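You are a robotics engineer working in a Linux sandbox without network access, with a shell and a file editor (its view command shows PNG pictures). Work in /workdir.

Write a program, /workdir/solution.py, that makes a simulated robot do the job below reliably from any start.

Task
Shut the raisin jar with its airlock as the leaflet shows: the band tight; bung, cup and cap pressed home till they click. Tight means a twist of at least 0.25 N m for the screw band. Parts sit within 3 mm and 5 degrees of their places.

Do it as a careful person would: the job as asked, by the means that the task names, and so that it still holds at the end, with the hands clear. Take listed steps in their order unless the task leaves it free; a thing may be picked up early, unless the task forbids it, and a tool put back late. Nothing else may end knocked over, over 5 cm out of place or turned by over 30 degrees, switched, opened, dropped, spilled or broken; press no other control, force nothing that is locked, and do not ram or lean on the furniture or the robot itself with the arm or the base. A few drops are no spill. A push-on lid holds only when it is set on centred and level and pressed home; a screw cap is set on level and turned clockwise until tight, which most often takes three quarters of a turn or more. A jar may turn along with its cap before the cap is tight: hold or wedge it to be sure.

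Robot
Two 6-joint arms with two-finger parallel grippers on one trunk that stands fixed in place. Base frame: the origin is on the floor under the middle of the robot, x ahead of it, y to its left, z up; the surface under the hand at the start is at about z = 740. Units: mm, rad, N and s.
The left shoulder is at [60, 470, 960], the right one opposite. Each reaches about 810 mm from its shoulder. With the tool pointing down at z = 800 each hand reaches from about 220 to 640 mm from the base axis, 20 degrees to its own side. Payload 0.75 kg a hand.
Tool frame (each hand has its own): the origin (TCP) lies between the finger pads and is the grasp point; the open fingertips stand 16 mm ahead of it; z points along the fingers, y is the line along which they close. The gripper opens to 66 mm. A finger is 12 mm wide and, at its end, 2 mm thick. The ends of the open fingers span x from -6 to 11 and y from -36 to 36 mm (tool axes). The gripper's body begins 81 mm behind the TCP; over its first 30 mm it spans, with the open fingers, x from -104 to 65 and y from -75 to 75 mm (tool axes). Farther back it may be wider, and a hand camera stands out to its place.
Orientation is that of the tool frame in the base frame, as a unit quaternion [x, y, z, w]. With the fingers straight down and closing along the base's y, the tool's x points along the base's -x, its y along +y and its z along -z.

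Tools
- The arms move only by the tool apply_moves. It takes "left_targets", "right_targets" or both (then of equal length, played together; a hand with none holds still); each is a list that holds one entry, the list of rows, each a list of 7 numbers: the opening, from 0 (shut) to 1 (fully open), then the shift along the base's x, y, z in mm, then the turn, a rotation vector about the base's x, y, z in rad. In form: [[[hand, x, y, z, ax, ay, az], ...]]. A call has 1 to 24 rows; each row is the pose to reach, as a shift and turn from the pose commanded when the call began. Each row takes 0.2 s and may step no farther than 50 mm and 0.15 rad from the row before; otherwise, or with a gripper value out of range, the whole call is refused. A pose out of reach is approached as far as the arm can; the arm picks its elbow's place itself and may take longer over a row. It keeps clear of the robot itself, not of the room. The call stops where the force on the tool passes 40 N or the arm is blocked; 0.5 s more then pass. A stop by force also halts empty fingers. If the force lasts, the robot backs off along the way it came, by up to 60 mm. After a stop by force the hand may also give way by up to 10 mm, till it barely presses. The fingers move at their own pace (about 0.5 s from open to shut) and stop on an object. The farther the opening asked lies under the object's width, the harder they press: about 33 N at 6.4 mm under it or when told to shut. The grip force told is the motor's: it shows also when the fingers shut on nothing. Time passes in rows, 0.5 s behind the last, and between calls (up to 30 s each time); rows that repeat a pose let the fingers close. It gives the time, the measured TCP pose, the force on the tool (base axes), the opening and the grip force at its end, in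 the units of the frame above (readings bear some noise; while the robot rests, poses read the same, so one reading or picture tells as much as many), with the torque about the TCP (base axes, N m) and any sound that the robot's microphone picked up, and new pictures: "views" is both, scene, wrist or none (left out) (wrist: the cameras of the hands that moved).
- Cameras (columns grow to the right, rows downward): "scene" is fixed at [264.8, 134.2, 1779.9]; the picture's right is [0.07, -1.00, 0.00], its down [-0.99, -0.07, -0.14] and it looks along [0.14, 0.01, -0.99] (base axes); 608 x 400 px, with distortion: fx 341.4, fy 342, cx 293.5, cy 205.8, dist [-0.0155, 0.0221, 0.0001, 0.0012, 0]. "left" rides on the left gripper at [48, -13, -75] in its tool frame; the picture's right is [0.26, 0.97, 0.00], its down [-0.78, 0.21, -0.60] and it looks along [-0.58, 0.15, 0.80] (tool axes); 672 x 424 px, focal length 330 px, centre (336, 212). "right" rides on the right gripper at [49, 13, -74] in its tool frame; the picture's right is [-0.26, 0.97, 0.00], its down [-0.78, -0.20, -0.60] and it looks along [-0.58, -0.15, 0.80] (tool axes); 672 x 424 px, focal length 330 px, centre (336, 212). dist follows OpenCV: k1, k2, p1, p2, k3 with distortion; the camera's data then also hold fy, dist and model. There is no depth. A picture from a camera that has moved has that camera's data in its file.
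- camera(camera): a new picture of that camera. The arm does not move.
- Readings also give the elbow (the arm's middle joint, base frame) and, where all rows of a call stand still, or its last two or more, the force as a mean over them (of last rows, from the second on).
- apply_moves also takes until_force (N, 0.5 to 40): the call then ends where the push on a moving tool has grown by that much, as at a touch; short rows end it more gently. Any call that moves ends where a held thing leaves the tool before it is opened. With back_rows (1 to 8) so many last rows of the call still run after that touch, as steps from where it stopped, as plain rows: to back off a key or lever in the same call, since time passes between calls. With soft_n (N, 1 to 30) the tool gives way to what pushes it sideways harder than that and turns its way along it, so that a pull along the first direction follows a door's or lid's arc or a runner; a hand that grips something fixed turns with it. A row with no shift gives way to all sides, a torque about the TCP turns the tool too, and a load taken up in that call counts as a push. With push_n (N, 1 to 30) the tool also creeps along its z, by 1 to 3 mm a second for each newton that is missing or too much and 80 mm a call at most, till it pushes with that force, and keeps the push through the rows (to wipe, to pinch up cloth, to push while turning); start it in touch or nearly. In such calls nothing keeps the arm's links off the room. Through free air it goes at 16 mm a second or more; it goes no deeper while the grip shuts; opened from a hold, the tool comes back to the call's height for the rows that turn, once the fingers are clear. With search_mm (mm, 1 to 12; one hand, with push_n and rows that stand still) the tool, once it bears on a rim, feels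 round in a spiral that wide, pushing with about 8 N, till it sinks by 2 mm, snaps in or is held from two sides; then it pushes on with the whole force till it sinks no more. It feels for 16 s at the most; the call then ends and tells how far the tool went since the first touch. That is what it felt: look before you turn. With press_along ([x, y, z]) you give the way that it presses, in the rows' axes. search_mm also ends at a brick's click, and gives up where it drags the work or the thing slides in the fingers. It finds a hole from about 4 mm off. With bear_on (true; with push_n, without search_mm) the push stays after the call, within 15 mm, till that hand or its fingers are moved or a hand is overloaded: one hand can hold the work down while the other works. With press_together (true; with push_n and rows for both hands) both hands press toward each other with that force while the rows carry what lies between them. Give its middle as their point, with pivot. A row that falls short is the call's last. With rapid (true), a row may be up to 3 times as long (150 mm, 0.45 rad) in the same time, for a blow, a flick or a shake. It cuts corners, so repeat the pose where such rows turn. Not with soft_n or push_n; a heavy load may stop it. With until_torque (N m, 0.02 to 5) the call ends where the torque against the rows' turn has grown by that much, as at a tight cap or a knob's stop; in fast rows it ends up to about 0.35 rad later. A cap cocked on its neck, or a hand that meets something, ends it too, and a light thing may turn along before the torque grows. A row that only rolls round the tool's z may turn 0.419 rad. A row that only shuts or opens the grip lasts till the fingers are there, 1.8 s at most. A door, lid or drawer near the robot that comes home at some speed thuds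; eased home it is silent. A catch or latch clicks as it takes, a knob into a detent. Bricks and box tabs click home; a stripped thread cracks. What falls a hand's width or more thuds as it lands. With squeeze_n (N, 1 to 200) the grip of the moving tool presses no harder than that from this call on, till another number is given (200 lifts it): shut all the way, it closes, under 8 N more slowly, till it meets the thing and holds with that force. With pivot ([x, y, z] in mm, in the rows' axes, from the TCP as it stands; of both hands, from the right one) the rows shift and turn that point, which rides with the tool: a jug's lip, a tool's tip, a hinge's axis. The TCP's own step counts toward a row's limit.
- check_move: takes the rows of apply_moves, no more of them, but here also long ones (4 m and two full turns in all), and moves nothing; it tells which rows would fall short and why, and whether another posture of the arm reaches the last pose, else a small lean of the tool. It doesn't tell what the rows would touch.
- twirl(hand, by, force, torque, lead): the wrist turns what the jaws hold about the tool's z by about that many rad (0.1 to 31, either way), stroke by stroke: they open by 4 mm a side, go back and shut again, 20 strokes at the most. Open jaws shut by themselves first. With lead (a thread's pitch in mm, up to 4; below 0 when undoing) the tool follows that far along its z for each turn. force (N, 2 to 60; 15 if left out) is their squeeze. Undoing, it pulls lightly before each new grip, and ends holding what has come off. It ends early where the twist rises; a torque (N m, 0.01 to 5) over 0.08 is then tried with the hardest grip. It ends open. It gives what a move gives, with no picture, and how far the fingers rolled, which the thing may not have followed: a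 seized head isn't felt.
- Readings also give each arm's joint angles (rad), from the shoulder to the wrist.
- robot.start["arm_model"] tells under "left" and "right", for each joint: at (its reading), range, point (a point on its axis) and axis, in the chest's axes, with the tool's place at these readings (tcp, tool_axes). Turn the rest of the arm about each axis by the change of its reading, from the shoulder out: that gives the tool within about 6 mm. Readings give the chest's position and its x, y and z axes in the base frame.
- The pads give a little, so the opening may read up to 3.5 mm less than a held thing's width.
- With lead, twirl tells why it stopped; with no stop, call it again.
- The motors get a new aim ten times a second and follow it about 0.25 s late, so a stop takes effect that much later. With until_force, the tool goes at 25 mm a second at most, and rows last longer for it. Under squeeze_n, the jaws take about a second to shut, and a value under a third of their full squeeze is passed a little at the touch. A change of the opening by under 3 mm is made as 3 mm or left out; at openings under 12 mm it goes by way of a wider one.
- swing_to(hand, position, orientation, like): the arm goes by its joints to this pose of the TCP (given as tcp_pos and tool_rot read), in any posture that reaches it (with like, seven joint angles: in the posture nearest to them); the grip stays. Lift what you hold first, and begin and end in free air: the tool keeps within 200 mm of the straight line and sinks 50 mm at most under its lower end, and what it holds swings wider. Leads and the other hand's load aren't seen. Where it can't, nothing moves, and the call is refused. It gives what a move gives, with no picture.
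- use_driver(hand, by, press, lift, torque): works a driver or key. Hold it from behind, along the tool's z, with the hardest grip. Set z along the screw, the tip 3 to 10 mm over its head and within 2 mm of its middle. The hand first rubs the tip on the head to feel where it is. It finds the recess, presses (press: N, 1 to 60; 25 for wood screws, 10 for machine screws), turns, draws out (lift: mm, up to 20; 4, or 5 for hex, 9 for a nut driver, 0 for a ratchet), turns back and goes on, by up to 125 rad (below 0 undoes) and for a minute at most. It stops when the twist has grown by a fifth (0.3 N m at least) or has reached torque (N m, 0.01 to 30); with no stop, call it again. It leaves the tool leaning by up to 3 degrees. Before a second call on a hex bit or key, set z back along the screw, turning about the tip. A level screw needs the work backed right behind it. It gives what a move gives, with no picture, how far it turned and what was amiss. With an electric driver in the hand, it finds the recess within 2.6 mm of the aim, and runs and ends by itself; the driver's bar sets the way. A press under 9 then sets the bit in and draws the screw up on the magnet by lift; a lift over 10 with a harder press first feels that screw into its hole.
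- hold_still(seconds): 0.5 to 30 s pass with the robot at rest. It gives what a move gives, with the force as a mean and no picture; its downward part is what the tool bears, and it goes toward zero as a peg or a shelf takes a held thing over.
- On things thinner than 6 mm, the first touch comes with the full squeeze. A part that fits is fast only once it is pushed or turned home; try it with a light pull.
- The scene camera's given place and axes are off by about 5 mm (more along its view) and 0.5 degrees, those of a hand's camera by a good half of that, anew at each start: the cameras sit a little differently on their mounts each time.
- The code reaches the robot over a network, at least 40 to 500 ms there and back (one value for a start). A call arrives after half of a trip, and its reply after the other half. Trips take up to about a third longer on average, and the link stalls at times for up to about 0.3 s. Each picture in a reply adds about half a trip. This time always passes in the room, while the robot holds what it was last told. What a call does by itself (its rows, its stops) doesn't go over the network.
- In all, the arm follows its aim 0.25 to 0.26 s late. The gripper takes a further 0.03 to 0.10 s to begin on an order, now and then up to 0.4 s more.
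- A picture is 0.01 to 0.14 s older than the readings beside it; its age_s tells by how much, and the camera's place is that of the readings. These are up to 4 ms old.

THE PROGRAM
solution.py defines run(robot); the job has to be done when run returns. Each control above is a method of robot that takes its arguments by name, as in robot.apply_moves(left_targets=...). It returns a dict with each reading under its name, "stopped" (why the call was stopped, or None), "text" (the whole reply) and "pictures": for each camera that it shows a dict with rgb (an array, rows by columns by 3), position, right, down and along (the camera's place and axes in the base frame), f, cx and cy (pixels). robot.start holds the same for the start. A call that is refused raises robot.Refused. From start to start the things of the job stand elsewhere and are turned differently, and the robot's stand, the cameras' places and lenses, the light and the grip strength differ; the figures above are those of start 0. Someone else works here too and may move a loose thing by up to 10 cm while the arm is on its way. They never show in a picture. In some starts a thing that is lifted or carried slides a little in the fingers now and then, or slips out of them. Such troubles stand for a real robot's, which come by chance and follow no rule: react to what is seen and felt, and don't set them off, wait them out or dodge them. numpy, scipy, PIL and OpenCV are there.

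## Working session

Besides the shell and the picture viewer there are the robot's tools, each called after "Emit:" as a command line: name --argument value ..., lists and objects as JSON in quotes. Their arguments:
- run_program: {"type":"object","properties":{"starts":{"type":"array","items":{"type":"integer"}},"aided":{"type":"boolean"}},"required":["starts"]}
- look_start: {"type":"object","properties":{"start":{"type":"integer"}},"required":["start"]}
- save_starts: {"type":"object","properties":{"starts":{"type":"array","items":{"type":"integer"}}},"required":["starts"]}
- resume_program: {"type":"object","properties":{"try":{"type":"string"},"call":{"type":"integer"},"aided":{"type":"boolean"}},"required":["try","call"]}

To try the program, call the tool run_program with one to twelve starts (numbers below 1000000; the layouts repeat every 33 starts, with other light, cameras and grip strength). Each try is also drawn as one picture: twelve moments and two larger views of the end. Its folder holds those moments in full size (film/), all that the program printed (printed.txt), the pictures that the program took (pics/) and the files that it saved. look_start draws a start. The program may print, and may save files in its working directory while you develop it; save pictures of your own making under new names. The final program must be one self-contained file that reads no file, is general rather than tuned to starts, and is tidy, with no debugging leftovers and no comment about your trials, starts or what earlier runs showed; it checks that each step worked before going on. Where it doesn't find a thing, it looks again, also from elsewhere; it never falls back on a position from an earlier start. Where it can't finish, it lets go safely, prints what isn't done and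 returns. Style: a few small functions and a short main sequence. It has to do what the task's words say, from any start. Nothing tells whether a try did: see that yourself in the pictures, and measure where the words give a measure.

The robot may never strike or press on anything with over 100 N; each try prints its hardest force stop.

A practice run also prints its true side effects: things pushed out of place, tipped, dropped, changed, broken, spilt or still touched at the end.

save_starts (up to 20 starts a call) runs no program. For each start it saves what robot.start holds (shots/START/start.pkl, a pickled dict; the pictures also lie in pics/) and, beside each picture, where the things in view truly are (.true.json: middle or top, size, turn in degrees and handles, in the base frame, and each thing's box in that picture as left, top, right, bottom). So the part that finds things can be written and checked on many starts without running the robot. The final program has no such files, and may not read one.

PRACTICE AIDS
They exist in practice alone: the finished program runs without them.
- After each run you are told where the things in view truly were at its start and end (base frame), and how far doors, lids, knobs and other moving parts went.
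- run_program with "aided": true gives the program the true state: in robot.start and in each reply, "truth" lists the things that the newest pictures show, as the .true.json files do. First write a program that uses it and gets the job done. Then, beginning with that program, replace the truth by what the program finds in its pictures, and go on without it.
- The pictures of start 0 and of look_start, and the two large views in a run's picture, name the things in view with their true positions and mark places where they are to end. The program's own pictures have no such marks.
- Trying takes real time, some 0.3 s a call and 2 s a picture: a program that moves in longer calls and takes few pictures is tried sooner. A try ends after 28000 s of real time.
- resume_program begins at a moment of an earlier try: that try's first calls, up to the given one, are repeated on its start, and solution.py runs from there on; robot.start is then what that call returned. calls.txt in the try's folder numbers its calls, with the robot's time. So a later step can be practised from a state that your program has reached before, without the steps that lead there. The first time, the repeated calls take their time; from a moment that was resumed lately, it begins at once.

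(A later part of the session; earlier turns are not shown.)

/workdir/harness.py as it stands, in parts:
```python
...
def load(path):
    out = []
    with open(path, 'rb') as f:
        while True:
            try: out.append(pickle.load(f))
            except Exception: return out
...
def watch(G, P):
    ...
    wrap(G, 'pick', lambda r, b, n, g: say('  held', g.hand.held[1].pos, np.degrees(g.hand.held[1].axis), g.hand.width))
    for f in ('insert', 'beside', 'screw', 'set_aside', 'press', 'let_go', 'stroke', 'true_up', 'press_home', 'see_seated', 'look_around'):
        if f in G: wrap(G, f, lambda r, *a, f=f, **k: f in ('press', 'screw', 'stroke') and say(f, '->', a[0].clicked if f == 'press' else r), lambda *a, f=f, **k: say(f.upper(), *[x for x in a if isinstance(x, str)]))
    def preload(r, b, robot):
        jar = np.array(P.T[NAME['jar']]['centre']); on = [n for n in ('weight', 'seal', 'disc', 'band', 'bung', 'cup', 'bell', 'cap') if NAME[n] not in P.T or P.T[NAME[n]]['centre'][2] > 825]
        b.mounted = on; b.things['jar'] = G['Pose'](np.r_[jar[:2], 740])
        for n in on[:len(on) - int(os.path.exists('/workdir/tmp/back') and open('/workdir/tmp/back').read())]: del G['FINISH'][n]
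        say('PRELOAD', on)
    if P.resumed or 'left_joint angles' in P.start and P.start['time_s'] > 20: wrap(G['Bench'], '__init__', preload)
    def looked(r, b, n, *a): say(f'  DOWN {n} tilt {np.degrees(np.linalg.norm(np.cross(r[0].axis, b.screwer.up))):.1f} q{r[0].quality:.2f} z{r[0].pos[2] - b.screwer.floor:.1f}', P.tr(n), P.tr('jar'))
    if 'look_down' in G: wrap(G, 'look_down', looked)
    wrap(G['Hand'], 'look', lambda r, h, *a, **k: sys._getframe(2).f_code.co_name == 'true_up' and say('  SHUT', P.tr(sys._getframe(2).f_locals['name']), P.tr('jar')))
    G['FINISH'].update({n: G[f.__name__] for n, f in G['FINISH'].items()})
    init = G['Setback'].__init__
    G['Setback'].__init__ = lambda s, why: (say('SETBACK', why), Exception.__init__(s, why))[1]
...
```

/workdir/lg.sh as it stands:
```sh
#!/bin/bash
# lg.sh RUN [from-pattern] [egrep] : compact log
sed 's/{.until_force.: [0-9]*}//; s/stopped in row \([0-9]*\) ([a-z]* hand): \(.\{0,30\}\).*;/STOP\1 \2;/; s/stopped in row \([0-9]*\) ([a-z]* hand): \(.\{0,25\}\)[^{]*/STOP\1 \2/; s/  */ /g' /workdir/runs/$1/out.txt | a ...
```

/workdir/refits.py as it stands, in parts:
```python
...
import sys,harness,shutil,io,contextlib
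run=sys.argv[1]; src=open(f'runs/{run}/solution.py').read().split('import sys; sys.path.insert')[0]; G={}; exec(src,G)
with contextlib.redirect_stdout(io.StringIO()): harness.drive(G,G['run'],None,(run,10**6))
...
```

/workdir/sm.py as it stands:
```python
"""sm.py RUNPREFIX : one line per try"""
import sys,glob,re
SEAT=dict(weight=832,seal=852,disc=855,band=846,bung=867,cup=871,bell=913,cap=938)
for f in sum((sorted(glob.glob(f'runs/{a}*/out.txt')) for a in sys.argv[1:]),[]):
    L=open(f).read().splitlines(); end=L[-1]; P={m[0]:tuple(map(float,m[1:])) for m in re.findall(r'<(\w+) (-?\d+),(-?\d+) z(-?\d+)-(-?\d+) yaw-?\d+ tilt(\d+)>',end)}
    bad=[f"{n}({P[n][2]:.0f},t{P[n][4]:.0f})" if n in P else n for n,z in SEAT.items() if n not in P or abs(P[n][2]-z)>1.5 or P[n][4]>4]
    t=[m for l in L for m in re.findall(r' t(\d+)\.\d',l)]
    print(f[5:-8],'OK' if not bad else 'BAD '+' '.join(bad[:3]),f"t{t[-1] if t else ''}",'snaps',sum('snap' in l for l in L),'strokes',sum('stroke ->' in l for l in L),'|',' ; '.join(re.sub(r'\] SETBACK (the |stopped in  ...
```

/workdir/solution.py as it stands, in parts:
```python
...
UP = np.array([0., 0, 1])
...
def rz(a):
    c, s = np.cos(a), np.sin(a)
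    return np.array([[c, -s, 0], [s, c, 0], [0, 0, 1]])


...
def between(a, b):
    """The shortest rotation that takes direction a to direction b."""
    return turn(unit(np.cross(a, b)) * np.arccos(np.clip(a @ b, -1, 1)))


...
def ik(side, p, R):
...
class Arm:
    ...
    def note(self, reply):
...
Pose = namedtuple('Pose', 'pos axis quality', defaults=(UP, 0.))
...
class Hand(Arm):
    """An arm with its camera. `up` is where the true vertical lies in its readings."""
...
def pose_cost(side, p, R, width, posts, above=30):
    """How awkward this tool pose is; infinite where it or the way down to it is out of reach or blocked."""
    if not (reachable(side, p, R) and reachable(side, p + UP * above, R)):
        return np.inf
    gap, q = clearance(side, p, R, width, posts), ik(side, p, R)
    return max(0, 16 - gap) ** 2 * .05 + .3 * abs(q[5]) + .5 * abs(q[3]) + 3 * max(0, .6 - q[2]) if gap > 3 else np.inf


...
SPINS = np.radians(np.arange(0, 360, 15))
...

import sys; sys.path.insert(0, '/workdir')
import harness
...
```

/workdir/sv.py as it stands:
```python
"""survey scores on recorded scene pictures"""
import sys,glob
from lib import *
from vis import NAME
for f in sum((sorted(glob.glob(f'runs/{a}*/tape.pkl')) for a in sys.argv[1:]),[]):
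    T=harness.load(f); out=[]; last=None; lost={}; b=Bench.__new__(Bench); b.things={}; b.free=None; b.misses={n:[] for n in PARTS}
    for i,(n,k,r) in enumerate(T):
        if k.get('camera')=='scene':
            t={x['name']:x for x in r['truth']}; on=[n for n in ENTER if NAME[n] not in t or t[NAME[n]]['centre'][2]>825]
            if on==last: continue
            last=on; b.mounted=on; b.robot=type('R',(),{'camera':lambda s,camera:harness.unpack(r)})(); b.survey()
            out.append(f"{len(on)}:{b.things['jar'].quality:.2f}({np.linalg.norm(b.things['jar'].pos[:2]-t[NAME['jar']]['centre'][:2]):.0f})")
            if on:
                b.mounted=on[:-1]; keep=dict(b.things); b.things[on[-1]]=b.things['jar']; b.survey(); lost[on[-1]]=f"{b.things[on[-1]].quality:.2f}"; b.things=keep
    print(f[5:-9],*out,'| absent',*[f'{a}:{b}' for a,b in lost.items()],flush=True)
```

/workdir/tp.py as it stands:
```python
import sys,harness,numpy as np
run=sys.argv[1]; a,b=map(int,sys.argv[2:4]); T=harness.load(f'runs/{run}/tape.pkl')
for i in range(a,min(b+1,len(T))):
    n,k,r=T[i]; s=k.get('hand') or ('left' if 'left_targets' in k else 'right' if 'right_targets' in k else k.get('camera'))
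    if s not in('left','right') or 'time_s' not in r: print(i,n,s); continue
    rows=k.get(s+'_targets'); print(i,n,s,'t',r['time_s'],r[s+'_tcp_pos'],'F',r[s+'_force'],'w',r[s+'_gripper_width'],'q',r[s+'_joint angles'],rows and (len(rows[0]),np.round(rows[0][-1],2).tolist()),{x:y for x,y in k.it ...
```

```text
truly, at the end (base frame, mm): raisin jar middle [427.0, 171.0, 799.0], turned 112.0 degrees; stoneware weight middle [427.0, 171.0, 844.0], turned 139.0 degrees; lid disc middle [427.0, 171.0, 866.0], turned 50.0 degrees; airlock bell middle [598.0, 272.0, 755.0], turned 4.0 degrees; screw band middle [427.0, 171.0, 862.0], turned -34.0 degrees; bored bung middle [423.0, -82.0, 749.0], turned -41.0 degrees; airlock cup middle [335.0, -7.0, 756.0], turned 169.0 degrees; vent cap middle [351.0, -74.0, 746.0], turned -89.0 degrees; brown mailer right front ear middle [370.0, 508.0, 741.0], turned to -0.0 degrees (shut 90.0, open 0.0); brown mailer front wall middle [369.0, 620.0, 741.0], turned to 0.0 degrees (shut 90.0, open 0.0); brown mailer middle [451.0, 620.0, 741.0], turned -90.0 degrees; brown mailer right outer wall middle [451.0, 496.0, 741.0], turned to -0.0 degrees (shut 90.0, open 0.0); brown mailer right wall top middle [451.0, 462.0, 741.0], turned to -0.0 degrees (shut 90.0, open 0.0); brown mailer left front ear middle [370.0, 732.0, 741.0], turned to -0.0 degrees (shut 90.0, open 0.0); brown mailer right inner wall middle [451.0, 429.0, 741.0], turned to -0.0 degrees (shut 90.0, open 0.0); mill deck middle [540.0, -543.0, 758.0], turned -90.0 degrees
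truly, parts that move: brown mailer right front ear turns from 90 (shut) to 0 (open) degrees: -0 at the start, -0 to -0 on the way, -0 at the end; brown mailer front wall turns from 90 (shut) to 0 (open) degrees: 0 at the start, 0 to 0 on the way, 0 at the end; brown mailer right outer wall turns from 90 (shut) to 0 (open) degrees: -0 at the start, -0 to -0 on the way, -0 at the end; brown mailer right wall top turns from 90 (shut) to 0 (open) degrees: -0 at the start, -0 to -0 on the way, -0 at the end; brown mailer left front ear turns from 90 (shut) to 0 (open) degrees: -0 at the start, -0 to -0 on the way, -0 at the end; brown mailer right inner wall turns from 90 (shut) to 0 (open) degrees: -0 at the start, -0 to -0 on the way, -0 at the end; brown mailer right back ear turns from 90 (shut) to 0 (open) degrees: 0 at the start, 0 to 0 on the way, 0 at the end; brown mailer left outer wall turns from 90 (shut) to 0 (open) degrees: -0 at the start, -0 to -0 on the way, -0 at the end
the fingers missed the seal
the fingers missed the seal
the fingers missed the seal
the band is not to be seen on the jar
the band is not to be seen on the jar
the band is not where it seemed to be
the jar is not where it seemed to be
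the jar is not where it seemed to be
the jar is not where it seemed to be
the jar is not where it seemed to be
the band is not where it seemed to be
Not done: band, bung, cup, bell, cap

start 41: the program ran to its end; ended at 1139 s after 642 calls; force stops 0; side effects: none; picture: runs/025_start41/film.png
truly, at the start (base frame, mm): raisin jar middle [625.0, 129.0, 799.0], turned -92.0 degrees; stoneware weight middle [606.0, 13.0, 752.0], turned 5.0 degrees; jar seal middle [395.0, 220.0, 745.0], turned 35.0 degrees; lid disc middle [513.0, 160.0, 750.0], turned -9.0 degrees; airlock bell middle [433.0, -180.0, 755.0], turned 61.0 degrees; screw band middle [511.0, -129.0, 750.0], turned -83.0 degrees; bored bung middle [412.0, -51.0, 749.0], turned -133.0 degrees; airlock cup middle [524.0, 22.0, 756.0], turned 97.0 degrees; vent cap middle [349.0, -138.0, 746.0], turned 78.0 degrees; airlock block middle [590.0, -120.0, 750.0], turned -90.0 degrees; dried starter pack middle [385.0, 325.0, 748.0], turned -4.0 degrees; salt pack middle [495.0, 325.0, 748.0], turned 5.0 degrees
truly, at the end (base frame, mm): raisin jar middle [327.0, 96.0, 799.0], turned -166.0 degrees; lid disc middle [327.0, 96.0, 866.0], turned -81.0 degrees; airlock bell middle [433.0, -180.0, 755.0], turned 61.0 degrees; screw band middle [327.0, 96.0, 857.0], turned 47.0 degrees; bored bung middle [327.0, 96.0, 876.0], turned -135.0 degrees; airlock cup middle [525.0, 22.0, 756.0], turned 1.0 degrees; vent cap middle [349.0, -138.0, 746.0], turned 78.0 degrees; brown mailer right front ear middle [370.0, 508.0, 741.0], turned to -0.0 degrees (shut 90.0, open 0.0); brown mailer front wall middle [369.0, 620.0, 741.0], turned to 0.0 degrees (shut 90.0, open 0.0);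 brown mailer middle [451.0, 620.0, 741.0], turned -90.0 degrees; brown mailer right outer wall middle [451.0, 496.0, 741.0], turned to -0.0 degrees (shut 90.0, open 0.0); brown mailer right wall top middle [451.0, 462.0, 741.0], turned to -0.0 degrees (shut 90.0, open 0.0); brown mailer left front ear middle [370.0, 733.0, 741.0], turned to -0.0 degrees (shut 90.0, open 0.0); brown mailer right inner wall middle [451.0, 429.0, 741.0], turned to -0.0 degrees (shut 90.0, open 0.0); mill deck middle [540.0, -542.0, 758.0], turned -90.0 degrees; brown mailer left outer wall middle [451.0, 744.0, 741.0], turned to -0.0 degrees (shut 90.0, open 0.0)
truly, parts that move: brown mailer right front ear turns from 90 (shut) to 0 (open) degrees: -0 at the start, -0 to -0 on the way, -0 at the end; brown mailer front wall turns from 90 (shut) to 0 (open) degrees: 0 at the start, 0 to 0 on the way, 0 at the end; brown mailer right outer wall turns from 90 (shut) to 0 (open) degrees: -0 at the start, -0 to -0 on the way, -0 at the end; brown mailer right wall top turns from 90 (shut) to 0 (open) degrees: -0 at the start, -0 to -0 on the way, -0 at the end; brown mailer left front ear turns from 90 (shut) to 0 (open) degrees: -0 at the start, -0 to -0 on the way, -0 at the end; brown mailer right inner wall turns from 90 (shut) to 0 (open) degrees: -0 at the start, -0 to -0 on the way, -0 at the end; brown mailer right back ear turns from 90 (shut) to 0 (open) degrees: 0 at the start, 0 to 0 on the way, 0 at the end; brown mailer left outer wall turns from 90 (shut) to 0 (open) degrees: -0 at the start, -0 to -0 on the way, -0 at the end
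the weight is no longer there
the seal does not go in
the fingers met something by the cup
the fingers met something by the cup
the fingers met something by the cup
the fingers met something by the cup
the fingers met something by the cup
the fingers met something by the cup
the fingers met something by the cup
the fingers met something by the cup
Not done: cup, bell, cap

start 42: the program ran to its end; ended at 1127 s after 549 calls; force stops 0; side effects: none; picture: runs/025_start42/film.png
truly, at the start (base frame, mm): raisin jar middle [436.0, -159.0, 799.0], turned 73.0 degrees; stoneware weight middle [495.0, -33.0, 752.0], turned -13.0 degrees; jar seal middle [300.0, 8.0, 745.0], turned -87.0 degrees; lid disc middle [548.0, -103.0, 750.0], turned 2.0 degrees; airlock bell middle [375.0, -334.0, 755.0], turned 55.0 degrees; screw band middle [337.0, -167.0, 750.0], turned -175.0 degrees; bored bung middle [555.0, -242.0, 749.0], turned 54.0 degrees; airlock cup middle [487.0, 58.0, 756.0], turned -18.0 degrees; vent cap middle [237.0, -89.0, 746.0], turned 64.0 degrees; brown mailer left back ear middle [432.0, 582.0, 741.0], turned to 0.0 degrees (shut 90.0, open 0.0); brown mailer left outer wall middle [351.0, 594.0, 741.0], turned to -0.0 degrees (shut 90.0, open 0.0); brown mailer left wall top middle [351.0, 628.0, 741.0], turned to -0.0 degrees (shut 90.0, open 0.0); brown mailer left inner wall middle [351.0, 661.0, 741.0], turned to -0.0 degrees (shut 90.0, open 0.0); brown mailer left lid wing middle [513.0, 574.0, 741.0], turned to 0.0 degrees (shut 90.0, open 0.0); brown mailer back wall middle [433.0, 470.0, 741.0], turned to -0.0 degrees (shut 90.0, open 0.0); brown mailer left front ear middle [270.0, 582.0, 741.0], turned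 to -0.0 degrees (shut 90.0, open 0.0)
truly, at the end (base frame, mm): raisin jar middle [414.0, -197.0, 799.0], turned 1.0 degrees; lid disc middle [414.0, -197.0, 866.0], turned -61.0 degrees; airlock bell middle [375.0, -334.0, 755.0], turned 55.0 degrees; screw band middle [414.0, -197.0, 857.0], turned -75.0 degrees; bored bung middle [414.0, -197.0, 876.0], turned 50.0 degrees; airlock cup middle [454.0, 127.0, 756.0], turned 70.0 degrees; vent cap middle [237.0, -89.0, 746.0], turned 64.0 degrees; brown mailer left front ear middle [270.0, 582.0, 741.0], turned to -0.0 degrees (shut 90.0, open 0.0); brown mailer left outer wall middle [351.0, 594.0, 741.0], turned to -0.0 degrees (shut 90.0, open 0.0); brown mailer left wall top middle [351.0, 628.0, 741.0], turned to -0.0 degrees (shut 90.0, open 0.0); brown mailer front wall middle [269.0, 470.0, 741.0], turned to 0.0 degrees (shut 90.0, open 0.0); brown mailer middle [351.0, 470.0, 741.0], turned -90.0 degrees; brown mailer left inner wall middle [351.0, 661.0, 741.0], turned to -0.0 degrees (shut 90.0, open 0.0); brown mailer left back ear middle [432.0, 582.0, 741.0], turned to 0.0 degrees (shut 90.0, open 0.0); brown mailer back wall middle [433.0, 470.0, 741.0], turned to -0.0 degrees (shut 90.0, open 0.0); mill deck middle [440.0, -693.0, 758.0], turned -90.0 degrees
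truly, parts that move: brown mailer left back ear turns from 90 (shut) to 0 (open) degrees: 0 at the start, 0 to 0 on the way, 0 at the end; brown mailer left outer wall turns from 90 (shut) to 0 (open) degrees: -0 at the start, -0 to -0 on the way, -0 at the end; brown mailer left wall top turns from 90 (shut) to 0 (open) degrees: -0 at the start, -0 to -0 on the way, -0 at the end; brown mailer left inner wall turns from 90 (shut) to 0 (open) degrees: -0 at the start, -0 to -0 on the way, -0 at the end; brown mailer left lid wing turns from 90 (shut) to 0 (open) degrees: 0 at the start, 0 to 0 on the way, 0 at the end; brown mailer back wall turns from 90 (shut) to 0 (open) degrees: -0 at the start, -0 to -0 on the way, -0 at the end; brown mailer left front ear turns from 90 (shut) to 0 (open) degrees: -0 at the start, -0 to -0 on the way, -0 at the end; brown mailer front wall turns from 90 (shut) to 0 (open) degrees: 0 at the start, 0 to 0 on the way, 0 at the end
it found no way there; nothing moved
it found no way there; nothing moved
it found no way there; nothing moved
it found no way there; nothing moved
it found no way there; nothing moved
it found no way there; nothing moved
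it found no way there; nothing moved
it found no way there; nothing moved
Not done: cup, bell, cap

start 44: the program ran to its end; ended at 1005 s after 585 calls; force stops 0; side effects: none; picture: runs/025_start44/film.png
truly, at the start (base frame, mm): raisin jar middle [503.0, 31.0, 799.0], turned -77.0 degrees; stoneware weight middle [406.0, 170.0, 752.0], turned 98.0 degrees; jar seal middle [549.0, 134.0, 745.0], turned -131.0 degrees; lid disc middle [657.0, 95.0, 750.0], turned -1.0 degrees; airlock bell middle [508.0, 233.0, 755.0], turned -96.0 degrees; screw band middle [469.0, -118.0, 750.0], turned 35.0 degrees; bored bung middle [347.0, 51.0, 749.0], turned -13.0 degrees; airlock cup middle [346.0, -63.0, 756.0], turned -52.0 degrees; vent cap middle [320.0, -160.0, 746.0], turned 105.0 degrees; dried starter pack middle [385.0, 325.0, 748.0], turned -4.0 degrees; salt pack middle [495.0, 325.0, 748.0], turned 5.0 degrees; airlock block middle [590.0, -120.0, 750.0], turned -90.0 degrees; malt tin middle [595.0, 330.0, 748.0], turned -90.0 degrees; brown mailer right inner wall middle [451.0, 429.0, 741.0], turned to -0.0 degrees (shut 90.0, open 0.0); brown mailer right wall top middle [451.0, 462.0, 741.0], turned to -0.0 degrees (shut 90.0, open 0.0); brown mailer right outer wall middle [451.0, 496.0, 741.0], turned to -0.0 degrees (shut 90.0, open 0.0)
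truly, at the end (base frame, mm): raisin jar middle [337.0, 57.0, 799.0], turned -76.0 degrees; stoneware weight middle [338.0, 57.0, 844.0], turned -17.0 degrees; lid disc middle [338.0, 56.0, 866.0], turned -135.0 degrees; airlock bell middle [462.0, 125.0, 755.0], turned -110.0 degrees; screw band middle [337.0, 57.0, 863.0], turned 50.0 degrees; bored bung middle [343.0, 204.0, 749.0], turned 0.0 degrees; airlock cup middle [346.0, -63.0, 756.0], turned -52.0 degrees; vent cap middle [320.0, -160.0, 746.0], turned 105.0 degrees; brown mailer right front ear middle [370.0, 508.0, 741.0], turned to -0.0 degrees (shut 90.0, open 0.0); brown mailer front wall middle [369.0, 620.0, 741.0], turned to 0.0 degrees (shut 90.0, open 0.0); brown mailer middle [451.0, 620.0, 741.0], turned -90.0 degrees; brown mailer right outer wall middle [451.0, 496.0, 741.0], turned to -0.0 degrees (shut 90.0, open 0.0); brown mailer right wall top middle [451.0, 462.0, 741.0], turned to -0.0 degrees (shut 90.0, open 0.0); brown mailer left front ear middle [370.0, 732.0, 741.0], turned to -0.0 degrees (shut 90.0, open 0.0); brown mailer right inner wall middle [451.0, 429.0, 741.0], turned to -0.0 degrees (shut 90.0, open 0.0); mill deck middle [540.0, -543.0, 758.0], turned -90.0 degrees
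truly, parts that move: brown mailer right inner wall turns from 90 (shut) to 0 (open) degrees: -0 at the start, -0 to -0 on the way, -0 at the end; brown mailer right wall top turns from 90 (shut) to 0 (open) degrees: -0 at the start, -0 to -0 on the way, -0 at the end; brown mailer right outer wall turns from 90 (shut) to 0 (open) degrees: -0 at the start, -0 to -0 on the way, -0 at the end; brown mailer right front ear turns from 90 (shut) to 0 (open) degrees: -0 at the start, -0 to -0 on the way, -0 at the end; brown mailer front wall turns from 90 (shut) to 0 (open) degrees: 0 at the start, 0 to 0 on the way, 0 at the end; brown mailer left front ear turns from 90 (shut) to 0 (open) degrees: -0 at the start, -0 to -0 on the way, -0 at the end; brown mailer right back ear turns from 90 (shut) to 0 (open) degrees: 0 at the start, 0 to 0 on the way, 0 at the end; brown mailer right lid wing turns from 90 (shut) to 0 (open) degrees: 0 at the start, 0 to 0 on the way, 0 at the end
the band is not to be seen on the jar
the band is not to be seen on the jar
the jar is not where it seemed to be
the jar is not where it seemed to be
the jar is not where it seemed to be
the jar is not where it seemed to be
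the jar is not where it seemed to be
the jar is not where it seemed to be
Not done: band, bung, cup, bell, cap

start 45: the program ran to its end; ended at 1106 s after 508 calls; force stops 0; side effects: none; picture: runs/025_start45/film.png
truly, at the start (base frame, mm): raisin jar middle [424.0, -1.0, 799.0], turned 37.0 degrees; stoneware weight middle [320.0, 12.0, 752.0], turned 163.0 degrees; jar seal middle [310.0, -72.0, 745.0], turned 122.0 degrees; lid disc middle [272.0, 111.0, 750.0], turned 76.0 degrees; airlock bell middle [587.0, -122.0, 755.0], turned 51.0 degrees; screw band middle [403.0, -275.0, 750.0], turned -150.0 degrees; bored bung middle [523.0, -100.0, 749.0], turned -137.0 degrees; airlock cup middle [270.0, -173.0, 756.0], turned -101.0 degrees; vent cap middle [404.0, -182.0, 746.0], turned -173.0 degrees; airlock block middle [490.0, -220.0, 750.0], turned -90.0 degrees; dried starter pack middle [285.0, 225.0, 748.0], turned -4.0 degrees; salt pack middle [395.0, 225.0, 748.0], turned 5.0 degrees; malt tin middle [495.0, 230.0, 748.0], turned -90.0 degrees; brown mailer right inner wall middle [351.0, 329.0, 741.0], turned to -0.0 degrees (shut 90.0, open 0.0); brown mailer right wall top middle [351.0, 362.0, 741.0], turned to -0.0 degrees (shut 90.0, open 0.0); brown mailer right outer wall middle [351.0, 396.0, 741.0], turned to -0.0 degrees (shut 90.0, open 0.0)
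truly, at the end (base frame, mm): raisin jar middle [400.0, -94.0, 799.0], turned 7.0 degrees; lid disc middle [400.0, -93.0, 866.0], turned 6.0 degrees; airlock bell middle [587.0, -122.0, 755.0], turned 51.0 degrees; screw band middle [400.0, -94.0, 857.0], turned -42.0 degrees; bored bung middle [400.0, -93.0, 876.0], turned -93.0 degrees; airlock cup middle [264.0, -252.0, 756.0], turned 174.0 degrees; vent cap middle [404.0, -182.0, 746.0], turned -173.0 degrees; brown mailer front wall middle [269.0, 520.0, 741.0], turned to 0.0 degrees (shut 90.0, open 0.0); brown mailer middle [351.0, 520.0, 741.0], turned -90.0 degrees; brown mailer left front ear middle [270.0, 632.0, 741.0], turned to -0.0 degrees (shut 90.0, open 0.0); brown mailer left outer wall middle [351.0, 644.0, 741.0], turned to -0.0 degrees (shut 90.0, open 0.0); brown mailer left wall top middle [351.0, 678.0, 741.0], turned to -0.0 degrees (shut 90.0, open 0.0); mill deck middle [440.0, -643.0, 758.0], turned -90.0 degrees; brown mailer back wall middle [433.0, 520.0, 741.0], turned to -0.0 degrees (shut 90.0, open 0.0); brown mailer left back ear middle [432.0, 632.0, 741.0], turned to 0.0 degrees (shut 90.0, open 0.0); brown mailer right front ear middle [270.0, 408.0, 741.0], turned to -0.0 degrees (shut 90.0, open 0.0)
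truly, parts that move: brown mailer right inner wall turns from 90 (shut) to 0 (open) degrees: -0 at the start, -0 to -0 on the way, -0 at the end; brown mailer right wall top turns from 90 (shut) to 0 (open) degrees: -0 at the start, -0 to -0 on the way, -0 at the end; brown mailer right outer wall turns from 90 (shut) to 0 (open) degrees: -0 at the start, -0 to -0 on the way, -0 at the end; brown mailer front wall turns from 90 (shut) to 0 (open) degrees: 0 at the start, 0 to 0 on the way, 0 at the end; brown mailer left front ear turns from 90 (shut) to 0 (open) degrees: -0 at the start, -0 to -0 on the way, -0 at the end; brown mailer left outer wall turns from 90 (shut) to 0 (open) degrees: -0 at the start, -0 to -0 on the way, -0 at the end; brown mailer left wall top turns from 90 (shut) to 0 (open) degrees: -0 at the start, -0 to -0 on the way, -0 at the end; brown mailer back wall turns from 90 (shut) to 0 (open) degrees: -0 at the start, -0 to -0 on the way, -0 at the end
it found no way there; nothing moved
it found no way there; nothing moved
it found no way there; nothing moved
it found no way there; nothing moved
it found no way there; nothing moved
it found no way there; nothing moved
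it found no way there; nothing moved
it found no way there; nothing moved
Not done: cup, bell, cap

start 46: the program ran to its end; ended at 1360 s after 638 calls; force stops 0; side effects: none; picture: runs/025_start46/film.png
truly, at the start (base frame, mm): raisin jar middle [395.0, 4.0, 799.0], turned -149.0 degrees; stoneware weight middle [290.0, 19.0, 752.0], turned 7.0 degrees; jar seal middle [296.0, 132.0, 745.0], turned -46.0 degrees; lid disc middle [515.0, 130.0, 750.0], turned 47.0 degrees; airlock bell middle [358.0, 247.0, 755.0], turned -129.0 degrees; screw band middle [406.0, -141.0, 750.0], turned -160.0 degrees; bored bung middle [314.0, 204.0, 749.0], turned -167.0 degrees; airlock cup middle [570.0, -3.0, 756.0], turned 65.0 degrees; vent cap middle [213.0, 34.0, 746.0], turned 145.0 degrees; airlock block middle [490.0, -120.0, 750.0], turned -90.0 degrees; dried starter pack middle [285.0, 325.0, 748.0], turned -4.0 degrees; salt pack middle [395.0, 325.0, 748.0], turned 5.0 degrees; leaflet middle [744.0, 60.0, 873.0], turned -93.0 degrees; malt tin middle [495.0, 330.0, 748.0], turned -90.0 degrees; brown mailer right inner wall middle [351.0, 429.0, 741.0], turned to -0.0 degrees (shut 90.0, open 0.0)
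truly, at the end (base frame, mm): raisin jar middle [324.0, 112.0, 799.0], turned 61.0 degrees; lid disc middle [324.0, 112.0, 866.0], turned -117.0 degrees; screw band middle [324.0, 112.0, 857.0], turned -130.0 degrees; bored bung middle [324.0, 112.0, 876.0], turned 54.0 degrees; airlock cup middle [324.0, 112.0, 909.0], turned 178.0 degrees; vent cap middle [324.0, 112.0, 945.0], turned -96.0 degrees; brown mailer right front ear middle [270.0, 508.0, 741.0], turned to -0.0 degrees (shut 90.0, open 0.0); brown mailer front wall middle [269.0, 620.0, 741.0], turned to 0.0 degrees (shut 90.0, open 0.0); brown mailer middle [351.0, 620.0, 741.0], turned -90.0 degrees; mill deck middle [440.0, -543.0, 758.0], turned -90.0 degrees; brown mailer right outer wall middle [351.0, 496.0, 741.0], turned to -0.0 degrees (shut 90.0, open 0.0); brown mailer right wall top middle [351.0, 462.0, 741.0], turned to -0.0 degrees (shut 90.0, open 0.0); brown mailer right inner wall middle [351.0, 429.0, 741.0], turned to -0.0 degrees (shut 90.0, open 0.0); brown mailer right back ear middle [432.0, 508.0, 741.0], turned to 0.0 degrees (shut 90.0, open 0.0); brown mailer back wall middle [433.0, 620.0, 741.0], turned to -0.0 degrees (shut 90.0, open 0.0); brown mailer left outer wall middle [351.0, 744.0, 741.0], turned to -0.0 degrees (shut 90.0, open 0.0)
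truly, parts that move: brown mailer right inner wall turns from 90 (shut) to 0 (open) degrees: -0 at the start, -0 to -0 on the way, -0 at the end; brown mailer right front ear turns from 90 (shut) to 0 (open) degrees: -0 at the start, -0 to -0 on the way, -0 at the end; brown mailer front wall turns from 90 (shut) to 0 (open) degrees: 0 at the start, 0 to 0 on the way, 0 at the end; brown mailer right outer wall turns from 90 (shut) to 0 (open) degrees: -0 at the start, -0 to -0 on the way, -0 at the end; brown mailer right wall top turns from 90 (shut) to 0 (open) degrees: -0 at the start, -0 to -0 on the way, -0 at the end; brown mailer right back ear turns from 90 (shut) to 0 (open) degrees: 0 at the start, 0 to 0 on the way, 0 at the end; brown mailer back wall turns from 90 (shut) to 0 (open) degrees: -0 at the start, -0 to -0 on the way, -0 at the end; brown mailer left outer wall turns from 90 (shut) to 0 (open) degrees: -0 at the start, -0 to -0 on the way, -0 at the end
the fingers missed the band
the fingers met something by the cup
the fingers met something by the cup
the fingers met something by the cup

start 47: the program ran to its end; ended at 383 s after 187 calls; force stops 0; side effects: none; picture: runs/025_start47/film.png
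truly, at the start (base frame, mm): raisin jar middle [402.0, 22.0, 799.0], turned 103.0 degrees; stoneware weight middle [463.0, -77.0, 752.0], turned -139.0 degrees; jar seal middle [620.0, 162.0, 745.0], turned -106.0 degrees; lid disc middle [277.0, 34.0, 750.0], turned -70.0 degrees; airlock bell middle [446.0, -153.0, 755.0], turned -66.0 degrees; screw band middle [330.0, -204.0, 750.0], turned 115.0 degrees; bored bung middle [354.0, 205.0, 749.0], turned 87.0 degrees; airlock cup middle [619.0, -157.0, 756.0], turned 176.0 degrees; vent cap middle [606.0, -42.0, 746.0], turned -149.0 degrees; airlock block middle [540.0, -170.0, 750.0], turned -90.0 degrees; dried starter pack middle [335.0, 275.0, 748.0], turned -4.0 degrees; salt pack middle [445.0, 275.0, 748.0], turned 5.0 degrees; brown mailer right inner wall middle [401.0, 379.0, 741.0], turned to -0.0 degrees (shut 90.0, open 0.0); malt tin middle [545.0, 280.0, 748.0], turned -90.0 degrees; brown mailer right wall top middle [401.0, 412.0, 741.0], turned to -0.0 degrees (shut 90.0, open 0.0)
truly, at the end (base frame, mm): raisin jar middle [326.0, -50.0, 799.0], turned 103.0 degrees; stoneware weight middle [408.0, -18.0, 753.0], turned -131.0 degrees; jar seal middle [620.0, 162.0, 745.0], turned -106.0 degrees; lid disc middle [277.0, 34.0, 750.0], turned -70.0 degrees; airlock bell middle [446.0, -153.0, 755.0], turned -66.0 degrees; screw band middle [330.0, -204.0, 750.0], turned 115.0 degrees; bored bung middle [354.0, 205.0, 749.0], turned 87.0 degrees; airlock cup middle [619.0, -157.0, 756.0], turned 176.0 degrees; vent cap middle [606.0, -42.0, 746.0], turned -149.0 degrees; brown mailer front wall middle [319.0, 570.0, 741.0], turned to 0.0 degrees (shut 90.0, open 0.0); brown mailer middle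 [401.0, 570.0, 741.0], turned -90.0 degrees; brown mailer right front ear middle [320.0, 458.0, 741.0], turned to -0.0 degrees (shut 90.0, open 0.0); brown mailer left front ear middle [320.0, 682.0, 741.0], turned to -0.0 degrees (shut 90.0, open 0.0); brown mailer right outer wall middle [401.0, 446.0, 741.0], turned to -0.0 degrees (shut 90.0, open 0.0); mill deck middle [490.0, -593.0, 758.0], turned -90.0 degrees; brown mailer left outer wall middle [401.0, 694.0, 741.0], turned to -0.0 degrees (shut 90.0, open 0.0)
truly, parts that move: brown mailer right inner wall turns from 90 (shut) to 0 (open) degrees: -0 at the start, -0 to -0 on the way, -0 at the end; brown mailer right wall top turns from 90 (shut) to 0 (open) degrees: -0 at the start, -0 to -0 on the way, -0 at the end; brown mailer front wall turns from 90 (shut) to 0 (open) degrees: 0 at the start, 0 to 0 on the way, 0 at the end; brown mailer right front ear turns from 90 (shut) to 0 (open) degrees: -0 at the start, -0 to -0 on the way, -0 at the end; brown mailer left front ear turns from 90 (shut) to 0 (open) degrees: -0 at the start, -0 to -0 on the way, -0 at the end; brown mailer right outer wall turns from 90 (shut) to 0 (open) degrees: -0 at the start, -0 to -0 on the way, -0 at the end; brown mailer left outer wall turns from 90 (shut) to 0 (open) degrees: -0 at the start, -0 to -0 on the way, -0 at the end; brown mailer back wall turns from 90 (shut) to 0 (open) degrees: -0 at the start, -0 to -0 on the way, -0 at the end
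stopped in row 6 (right hand): the held thing left the tool
the weight is not where it seemed to be
the weight is not where it seemed to be
the weight is not where it seemed to be
the weight is not where it seemed to be
the weight is not where it seemed to be
the weight is not where it seemed to be
the weight is not where it seemed to be
Not done: weight, seal, disc, band, bung, cup, bell, cap

start 48: the program ran to its end; ended at 1611 s after 894 calls; force stops 0; side effects: none; picture: runs/025_start48/film.png
truly, at the start (base frame, mm): raisin jar middle [538.0, -164.0, 799.0], turned 128.0 degrees; stoneware weight middle [438.0, 7.0, 752.0], turned 175.0 degrees; jar seal middle [359.0, -265.0, 745.0], turned 10.0 degrees; lid disc middle [620.0, 53.0, 750.0], turned 23.0 degrees; airlock bell middle [483.0, -75.0, 755.0], turned -98.0 degrees; screw band middle [478.0, -318.0, 750.0], turned 66.0 degrees; bored bung middle [442.0, -145.0, 749.0], turned 69.0 degrees; airlock cup middle [674.0, -59.0, 756.0], turned 85.0 degrees; vent cap middle [364.0, -84.0, 746.0], turned 26.0 degrees; dried starter pack middle [385.0, 175.0, 748.0], turned -4.0 degrees; salt pack middle [495.0, 175.0, 748.0], turned 5.0 degrees; brown mailer right inner wall middle [451.0, 279.0, 741.0], turned to -0.0 degrees (shut 90.0, open 0.0); malt tin middle [595.0, 180.0, 748.0], turned -90.0 degrees; brown mailer right wall top middle [451.0, 312.0, 741.0], turned to -0.0 degrees (shut 90.0, open 0.0); brown mailer right front ear middle [370.0, 358.0, 741.0], turned to -0.0 degrees (shut 90.0, open 0.0); brown mailer right outer wall middle [451.0, 346.0, 741.0], turned to -0.0 degrees (shut 90.0, open 0.0)
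truly, at the end (base frame, mm): raisin jar middle [438.0, -200.0, 799.0], turned 84.0 degrees; lid disc middle [438.0, -199.0, 866.0], turned -64.0 degrees; screw band middle [438.0, -200.0, 857.0], turned -73.0 degrees; airlock cup middle [438.0, -199.0, 909.0], turned -98.0 degrees; vent cap middle [438.0, -199.0, 944.0], turned 14.0 degrees; brown mailer left front ear middle [370.0, 582.0, 741.0], turned to -0.0 degrees (shut 90.0, open 0.0); brown mailer front wall middle [369.0, 470.0, 741.0], turned to 0.0 degrees (shut 90.0, open 0.0); brown mailer left outer wall middle [451.0, 594.0, 741.0], turned to -0.0 degrees (shut 90.0, open 0.0); brown mailer left wall top middle [451.0, 628.0, 741.0], turned to -0.0 degrees (shut 90.0, open 0.0); brown mailer middle [451.0, 470.0, 741.0], turned -90.0 degrees; brown mailer left inner wall middle [451.0, 661.0, 741.0], turned to -0.0 degrees (shut 90.0, open 0.0); brown mailer right front ear middle [370.0, 358.0, 741.0], turned to -0.0 degrees (shut 90.0, open 0.0); brown mailer left back ear middle [532.0, 582.0, 741.0], turned to 0.0 degrees (shut 90.0, open 0.0); brown mailer back wall middle [533.0, 470.0, 741.0], turned to -0.0 degrees (shut 90.0, open 0.0); brown mailer right outer wall middle [451.0, 346.0, 741.0], turned to -0.0 degrees (shut 90.0, open 0.0); mill deck middle [540.0, -693.0, 758.0], turned -90.0 degrees
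truly, parts that move: brown mailer right inner wall turns from 90 (shut) to 0 (open) degrees: -0 at the start, -0 to -0 on the way, -0 at the end; brown mailer right wall top turns from 90 (shut) to 0 (open) degrees: -0 at the start, -0 to -0 on the way, -0 at the end; brown mailer right front ear turns from 90 (shut) to 0 (open) degrees: -0 at the start, -0 to -0 on the way, -0 at the end; brown mailer right outer wall turns from 90 (shut) to 0 (open) degrees: -0 at the start, -0 to -0 on the way, -0 at the end; brown mailer left front ear turns from 90 (shut) to 0 (open) degrees: -0 at the start, -0 to -0 on the way, -0 at the end; brown mailer front wall turns from 90 (shut) to 0 (open) degrees: 0 at the start, 0 to 0 on the way, 0 at the end; brown mailer left outer wall turns from 90 (shut) to 0 (open) degrees: -0 at the start, -0 to -0 on the way, -0 at the end; brown mailer left wall top turns from 90 (shut) to 0 (open) degrees: -0 at the start, -0 to -0 on the way, -0 at the end
the jar is not where it seemed to be
the fingers met something by the cup
the fingers met something by the cup
the fingers met something by the cup
the fingers met something by the cup
the cup lies another way
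the seal does not go in
the cup lies another way
the fingers met something by the cup
the fingers met something by the cup
the fingers met something by the cup
the fingers met something by the cup

start 64: the program ran to its end; ended at 996 s after 540 calls; force stops 0; side effects: none; picture: runs/025_start64/film.png
truly, at the start (base frame, mm): raisin jar middle [601.0, 272.0, 799.0], turned 153.0 degrees; stoneware weight middle [542.0, 47.0, 752.0], turned 125.0 degrees; jar seal middle [665.0, 144.0, 745.0], turned -81.0 degrees; lid disc middle [435.0, 190.0, 750.0], turned -55.0 degrees; airlock bell middle [489.0, -121.0, 755.0], turned -60.0 degrees; screw band middle [426.0, -82.0, 750.0], turned -90.0 degrees; bored bung middle [540.0, 126.0, 749.0], turned -136.0 degrees; airlock cup middle [673.0, -64.0, 756.0], turned 135.0 degrees; vent cap middle [430.0, 26.0, 746.0], turned 111.0 degrees; airlock block middle [590.0, -70.0, 750.0], turned -90.0 degrees; dried starter pack middle [385.0, 375.0, 748.0], turned -4.0 degrees
truly, at the end (base frame, mm): raisin jar middle [542.0, 294.0, 799.0], turned 47.0 degrees; lid disc middle [542.0, 294.0, 866.0], turned -129.0 degrees; airlock bell middle [489.0, -121.0, 755.0], turned -60.0 degrees; screw band middle [542.0, 294.0, 857.0], turned 8.0 degrees; bored bung middle [542.0, 294.0, 876.0], turned -131.0 degrees; airlock cup middle [673.0, -64.0, 756.0], turned 135.0 degrees; vent cap middle [430.0, 26.0, 746.0], turned 111.0 degrees; dried starter pack middle [385.0, 375.0, 748.0], turned -4.0 degrees; mill deck middle [540.0, -492.0, 758.0], turned -90.0 degrees; salt pack middle [495.0, 375.0, 748.0], turned 5.0 degrees; notched side panel middle [664.0, -502.0, 783.0], turned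 -90.0 degrees
truly, parts that move: brown mailer right front ear turns from 90 (shut) to 0 (open) degrees: -0 at the start, -0 to -0 on the way, -0 at the end; brown mailer front wall turns from 90 (shut) to 0 (open) degrees: 0 at the start, 0 to 0 on the way, 0 at the end; brown mailer right outer wall turns from 90 (shut) to 0 (open) degrees: -0 at the start, -0 to -0 on the way, -0 at the end; brown mailer right wall top turns from 90 (shut) to 0 (open) degrees: -0 at the start, -0 to -0 on the way, -0 at the end; brown mailer right inner wall turns from 90 (shut) to 0 (open) degrees: -0 at the start, -0 to -0 on the way, -0 at the end; brown mailer right back ear turns from 90 (shut) to 0 (open) degrees: 0 at the start, 0 to 0 on the way, 0 at the end; brown mailer right lid wing turns from 90 (shut) to 0 (open) degrees: 0 at the start, 0 to 0 on the way, 0 at the end; brown mailer back wall turns from 90 (shut) to 0 (open) degrees: -0 at the start, -0 to -0 on the way, -0 at the end
stopped in row 7 (left hand): the held thing left the tool
the fingers met something by the cup
the fingers met something by the cup
the fingers met something by the cup
the fingers met something by the cup
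the fingers met something by the cup
the fingers met something by the cup
the fingers met something by the cup
the fingers met something by the cup
Not done: cup, bell, cap
```

```bash
cd /workdir
W=230 ./lg.sh 025_start41 "PICK cup" "PICK|STOP|SETB" | head -9; python3 tp.py 025_start41 $(grep -m1 "met something by the cup" runs/025_start41/out.txt | sed 's/\[\([0-9]*\)\].*/\1/' | awk '{print $1-3, $1}') | cut -c1-250; W=230 ./lg.sh 025_start64 "PICK cup" "PICK|STOP|SETB" | head -5;  W=230 ./lg.sh 025_start42 "PICK cup" "PICK|STOP|SETB|held|INSERT" | head -5; tail -3 runs/025_start42/calls.txt | cut -c1-400
```

```text
[532] PICK cup 48 left q [-0.75, 1.33, 0.51, -0.09, 1.0, -2.37] tilt 18 yz -9 skew -0
[540] follow/shift t907.2 [518. 30. 775.2] aim [518. 30. 775.2] F [ 8. -8.1 -2.6] T [0.0, 0.04, 0.0] w54.4 q5 2.37 STOP3 the force on the tool changed ; the commanded pose now lies on the row's line, as far along as the tool got"}
[541] follow/shift t908.5 [518.9 29.2 774.2] aim [518.9 29.2 774.2] F [ 8.5 -7.5 -2. ] T [0.03, 0.09, -0.04] w54.4 q5 2.37 STOP3 the force on the tool changed ; the commanded pose now lies on the row's line, as far along as the to
[541] SETBACK the fingers met something by the cup
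[545] PICK cup 48 left q [-0.75, 1.33, 0.51, -0.09, 1.0, -2.37] tilt 18 yz -9 skew -0
[553] follow/shift t936.4 [518.8 29.8 771.8] aim [518.8 29.8 771.8] F [ 7.9 -7.9 -1.8] T [0.01, 0.08, 0.02] w54.4 q5 2.37 STOP5 the force on the tool changed ; the commanded pose now lies on the row's line, as far along as the too
[554] follow/shift t937.7 [520.4 28.2 772.9] aim [520.4 28.2 772.9] F [ 6.2 -6.8 -1.3] T [0.01, 0.04, -0.05] w54.4 q5 2.37 STOP3 the force on the tool changed ; the commanded pose now lies on the row's line, as far along as the to
[554] SETBACK the fingers met something by the cup
[558] PICK cup 48 right q [0.69, 1.35, 0.55, 0.51, 0.87, -1.28] tilt 33 yz -9 skew -0
538 apply_moves left t 905.6 [519.7, 27.8, 787.3] F [0.6, -1.9, 2.8] w 54.4 q [0.745, 1.047, 0.0, 0.798, 0.08, 0.997, 2.365] (6, [0.82, 6.19, 0.47, -26.97, -0.0, -0.03, -0.0]) {}  
539 camera left
540 apply_moves left t 907.2 [518.0, 30.0, 775.2] F [8.0, -8.1, -2.6] w 54.4 q [0.744, 1.068, 0.0, 0.794, 0.08, 0.997, 2.365] (8, [0.82, 5.18, -6.48, -25.49, 0.0, 0.0, 0.0]) {'until_force': 12} stopped in row 3 (left hand): the force on the tool chan
541 apply_moves left t 908.5 [518.9, 29.2, 774.2] F [8.5, -7.5, -2.0] w 54.4 q [0.744, 1.075, 0.0, 0.784, 0.079, 0.998, 2.365] (5, [0.82, 7.15, -8.12, -13.44, 0.0, 0.0, 0.0]) {'until_force': 12} stopped in row 3 (left hand): the force on the tool cha
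[422] PICK cup 13 right q [0.53, 1.38, 0.57, 0.59, 0.51, -1.99] tilt 46 yz -38 skew -15
[433] follow/shift t760.7 [633.2 -61.7 768.4] aim [633.2 -61.7 768.4] F [12.7 7.9 -4.7] T [-0.04, 0.06, -0.01] w30.0 q5 -2.06 STOP3 the force on the tool changed ; the commanded pose now lies on the row's line, as far along as the
[434] follow/shift t762.1 [635.9 -60.4 772.5] aim [635.9 -60.4 772.5] F [10.1 5. -2.4] T [-0.04, 0.06, -0.01] w30.0 q5 -2.05 STOP3 the force on the tool changed ; the commanded pose now lies on the row's line, as far along as the 
[434] SETBACK the fingers met something by the cup
[438] PICK cup 13 right q [0.53, 1.38, 0.57, 0.59, 0.51, -1.99] tilt 46 yz -38 skew -15
[351] PICK cup 48 left q [-0.77, 1.25, 0.62, 0.0, 1.27, -0.36] tilt 0 yz 0 skew -0
[361] held [-45.9 0. 8.8] [57.3 -0. 0.4] 30.4
[361] INSERT
[368] follow/shift t735.6 [473.8 68.9 762.1] aim [473.8 68.9 762.1] F [-5.5 5.8 0.8] T [0.01, -0.09, 0.0] w30.4 q5 0.35 STOP11 the force on the tool changed ; the commanded pose now lies on the row's line, as far along as the tool
[369] follow/shift t737.3 [475.6 67.1 762.1] aim [475.6 67.1 762.1] F [ 4.3 -4.2 1.3] T [-0.03, -0.07, -0.01] w30.4 q5 0.35 STOP4 the force on the tool changed ; the commanded pose now lies on the row's line, as far along as the t
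539 1120.2 s apply_moves
540 1125.7 s apply_moves
541 1126.9 s swing_to
```

```bash
cd /workdir; cat > off.py <<'E'
"""off.py RUN UPTO : replays a run offline with the run's own solution, printing travel paths that cross the wrist's zero"""
import sys,os,harness,numpy as np
run=sys.argv[1]; G={}; src=open(f'runs/{run}/solution.py').read(); exec(src[:src.index('import sys; sys.path')],G)
np.set_printoptions(precision=2)
T=harness.load(f'runs/{run}/tape.pkl')
for i in range(int(sys.argv[2]),int(sys.argv[3])):
    n,k,r=T[i]
    if n!='camera': print(i,n,r.get('left_joint angles'),r.get('right_joint angles'),r['left_tcp_pos'],r['right_tcp_pos'])
E
python3 off.py 025_start42 360 367 | cut -c1-200; grep -n "swing" runs/025_start42/calls.txt | sed -n 20,24p; python3 - <<'E'
from lib import *
np.set_printoptions(precision=2)
for s,run in ((9,'025_start42'),):
    T=harness.load(f'runs/{run}/tape.pkl'); r=T[362][2]; h=Hand(type('R',(),{'start':pickle.load(open('shots/9/start.pkl','rb'))})(),'left'); h.note(r)
    held=Pose(np.array([-45.9,0,8.8]),np.array([1.,0,0])); seat=np.array([414,-197,872.])
    up=between(h.rot@held.axis,UP)@h.rot
    for sp in SPINS:
        R=rz(sp)@up; p=seat-R@held.pos; c=pose_cost('left',p,R,46,np.array([[0,0,1,0.]]),50)
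        if c<np.inf: print(round(c,2),ik('left',p,R))
E
```

```text
361 apply_moves [0.771, 1.11, 0.0, 0.724, -0.002, 1.3, 0.372] [-0.374, -0.532, 0.0, 2.173, 0.021, 1.218, -0.082] [480.6, 61.8, 761.9] [298.3, -558.8, 1035.9]
362 apply_moves [0.771, 1.082, 0.0, 0.691, -0.007, 1.393, 0.372] [-0.374, -0.532, 0.0, 2.173, 0.021, 1.218, -0.082] [478.0, 65.1, 788.1] [298.3, -558.8, 1035.8]
363 apply_moves [0.773, 0.764, 0.0, 0.667, -0.003, 1.484, 0.372] [-0.374, -0.532, 0.0, 2.173, 0.021, 1.218, -0.082] [484.6, 56.7, 982.0] [298.3, -558.9, 1035.8]
364 apply_moves [0.773, 0.852, 0.0, 0.298, -0.003, 1.738, 0.37] [-0.374, -0.532, 0.0, 2.173, 0.021, 1.218, -0.082] [482.0, 59.1, 1042.4] [298.3, -558.9, 1035.8]
365 apply_moves [0.771, 1.014, 0.0, 0.794, 0.003, 1.353, 0.351] [-0.374, -0.532, 0.0, 2.173, 0.021, 1.216, -0.082] [471.2, 69.8, 797.9] [298.3, -558.9, 1035.7]
366 apply_moves [0.77, 1.023, 0.0, 0.812, 0.003, 1.314, 0.354] [-0.374, -0.532, 0.0, 2.173, 0.021, 1.216, -0.082] [472.3, 68.5, 787.8] [298.3, -558.9, 1035.7]
520:520 1078.4 s swing_to
541:541 1126.9 s swing_to
1.16 [-0.95  1.29  0.71  0.93 -0.66  2.32]
1.02 [-1.04  1.22  0.87  0.32 -0.54  2.86]
1.04 [-1.14  1.22  0.86 -0.39 -0.54 -2.8 ]
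1.18 [-1.23  1.31  0.68 -0.99 -0.68 -2.28]
```

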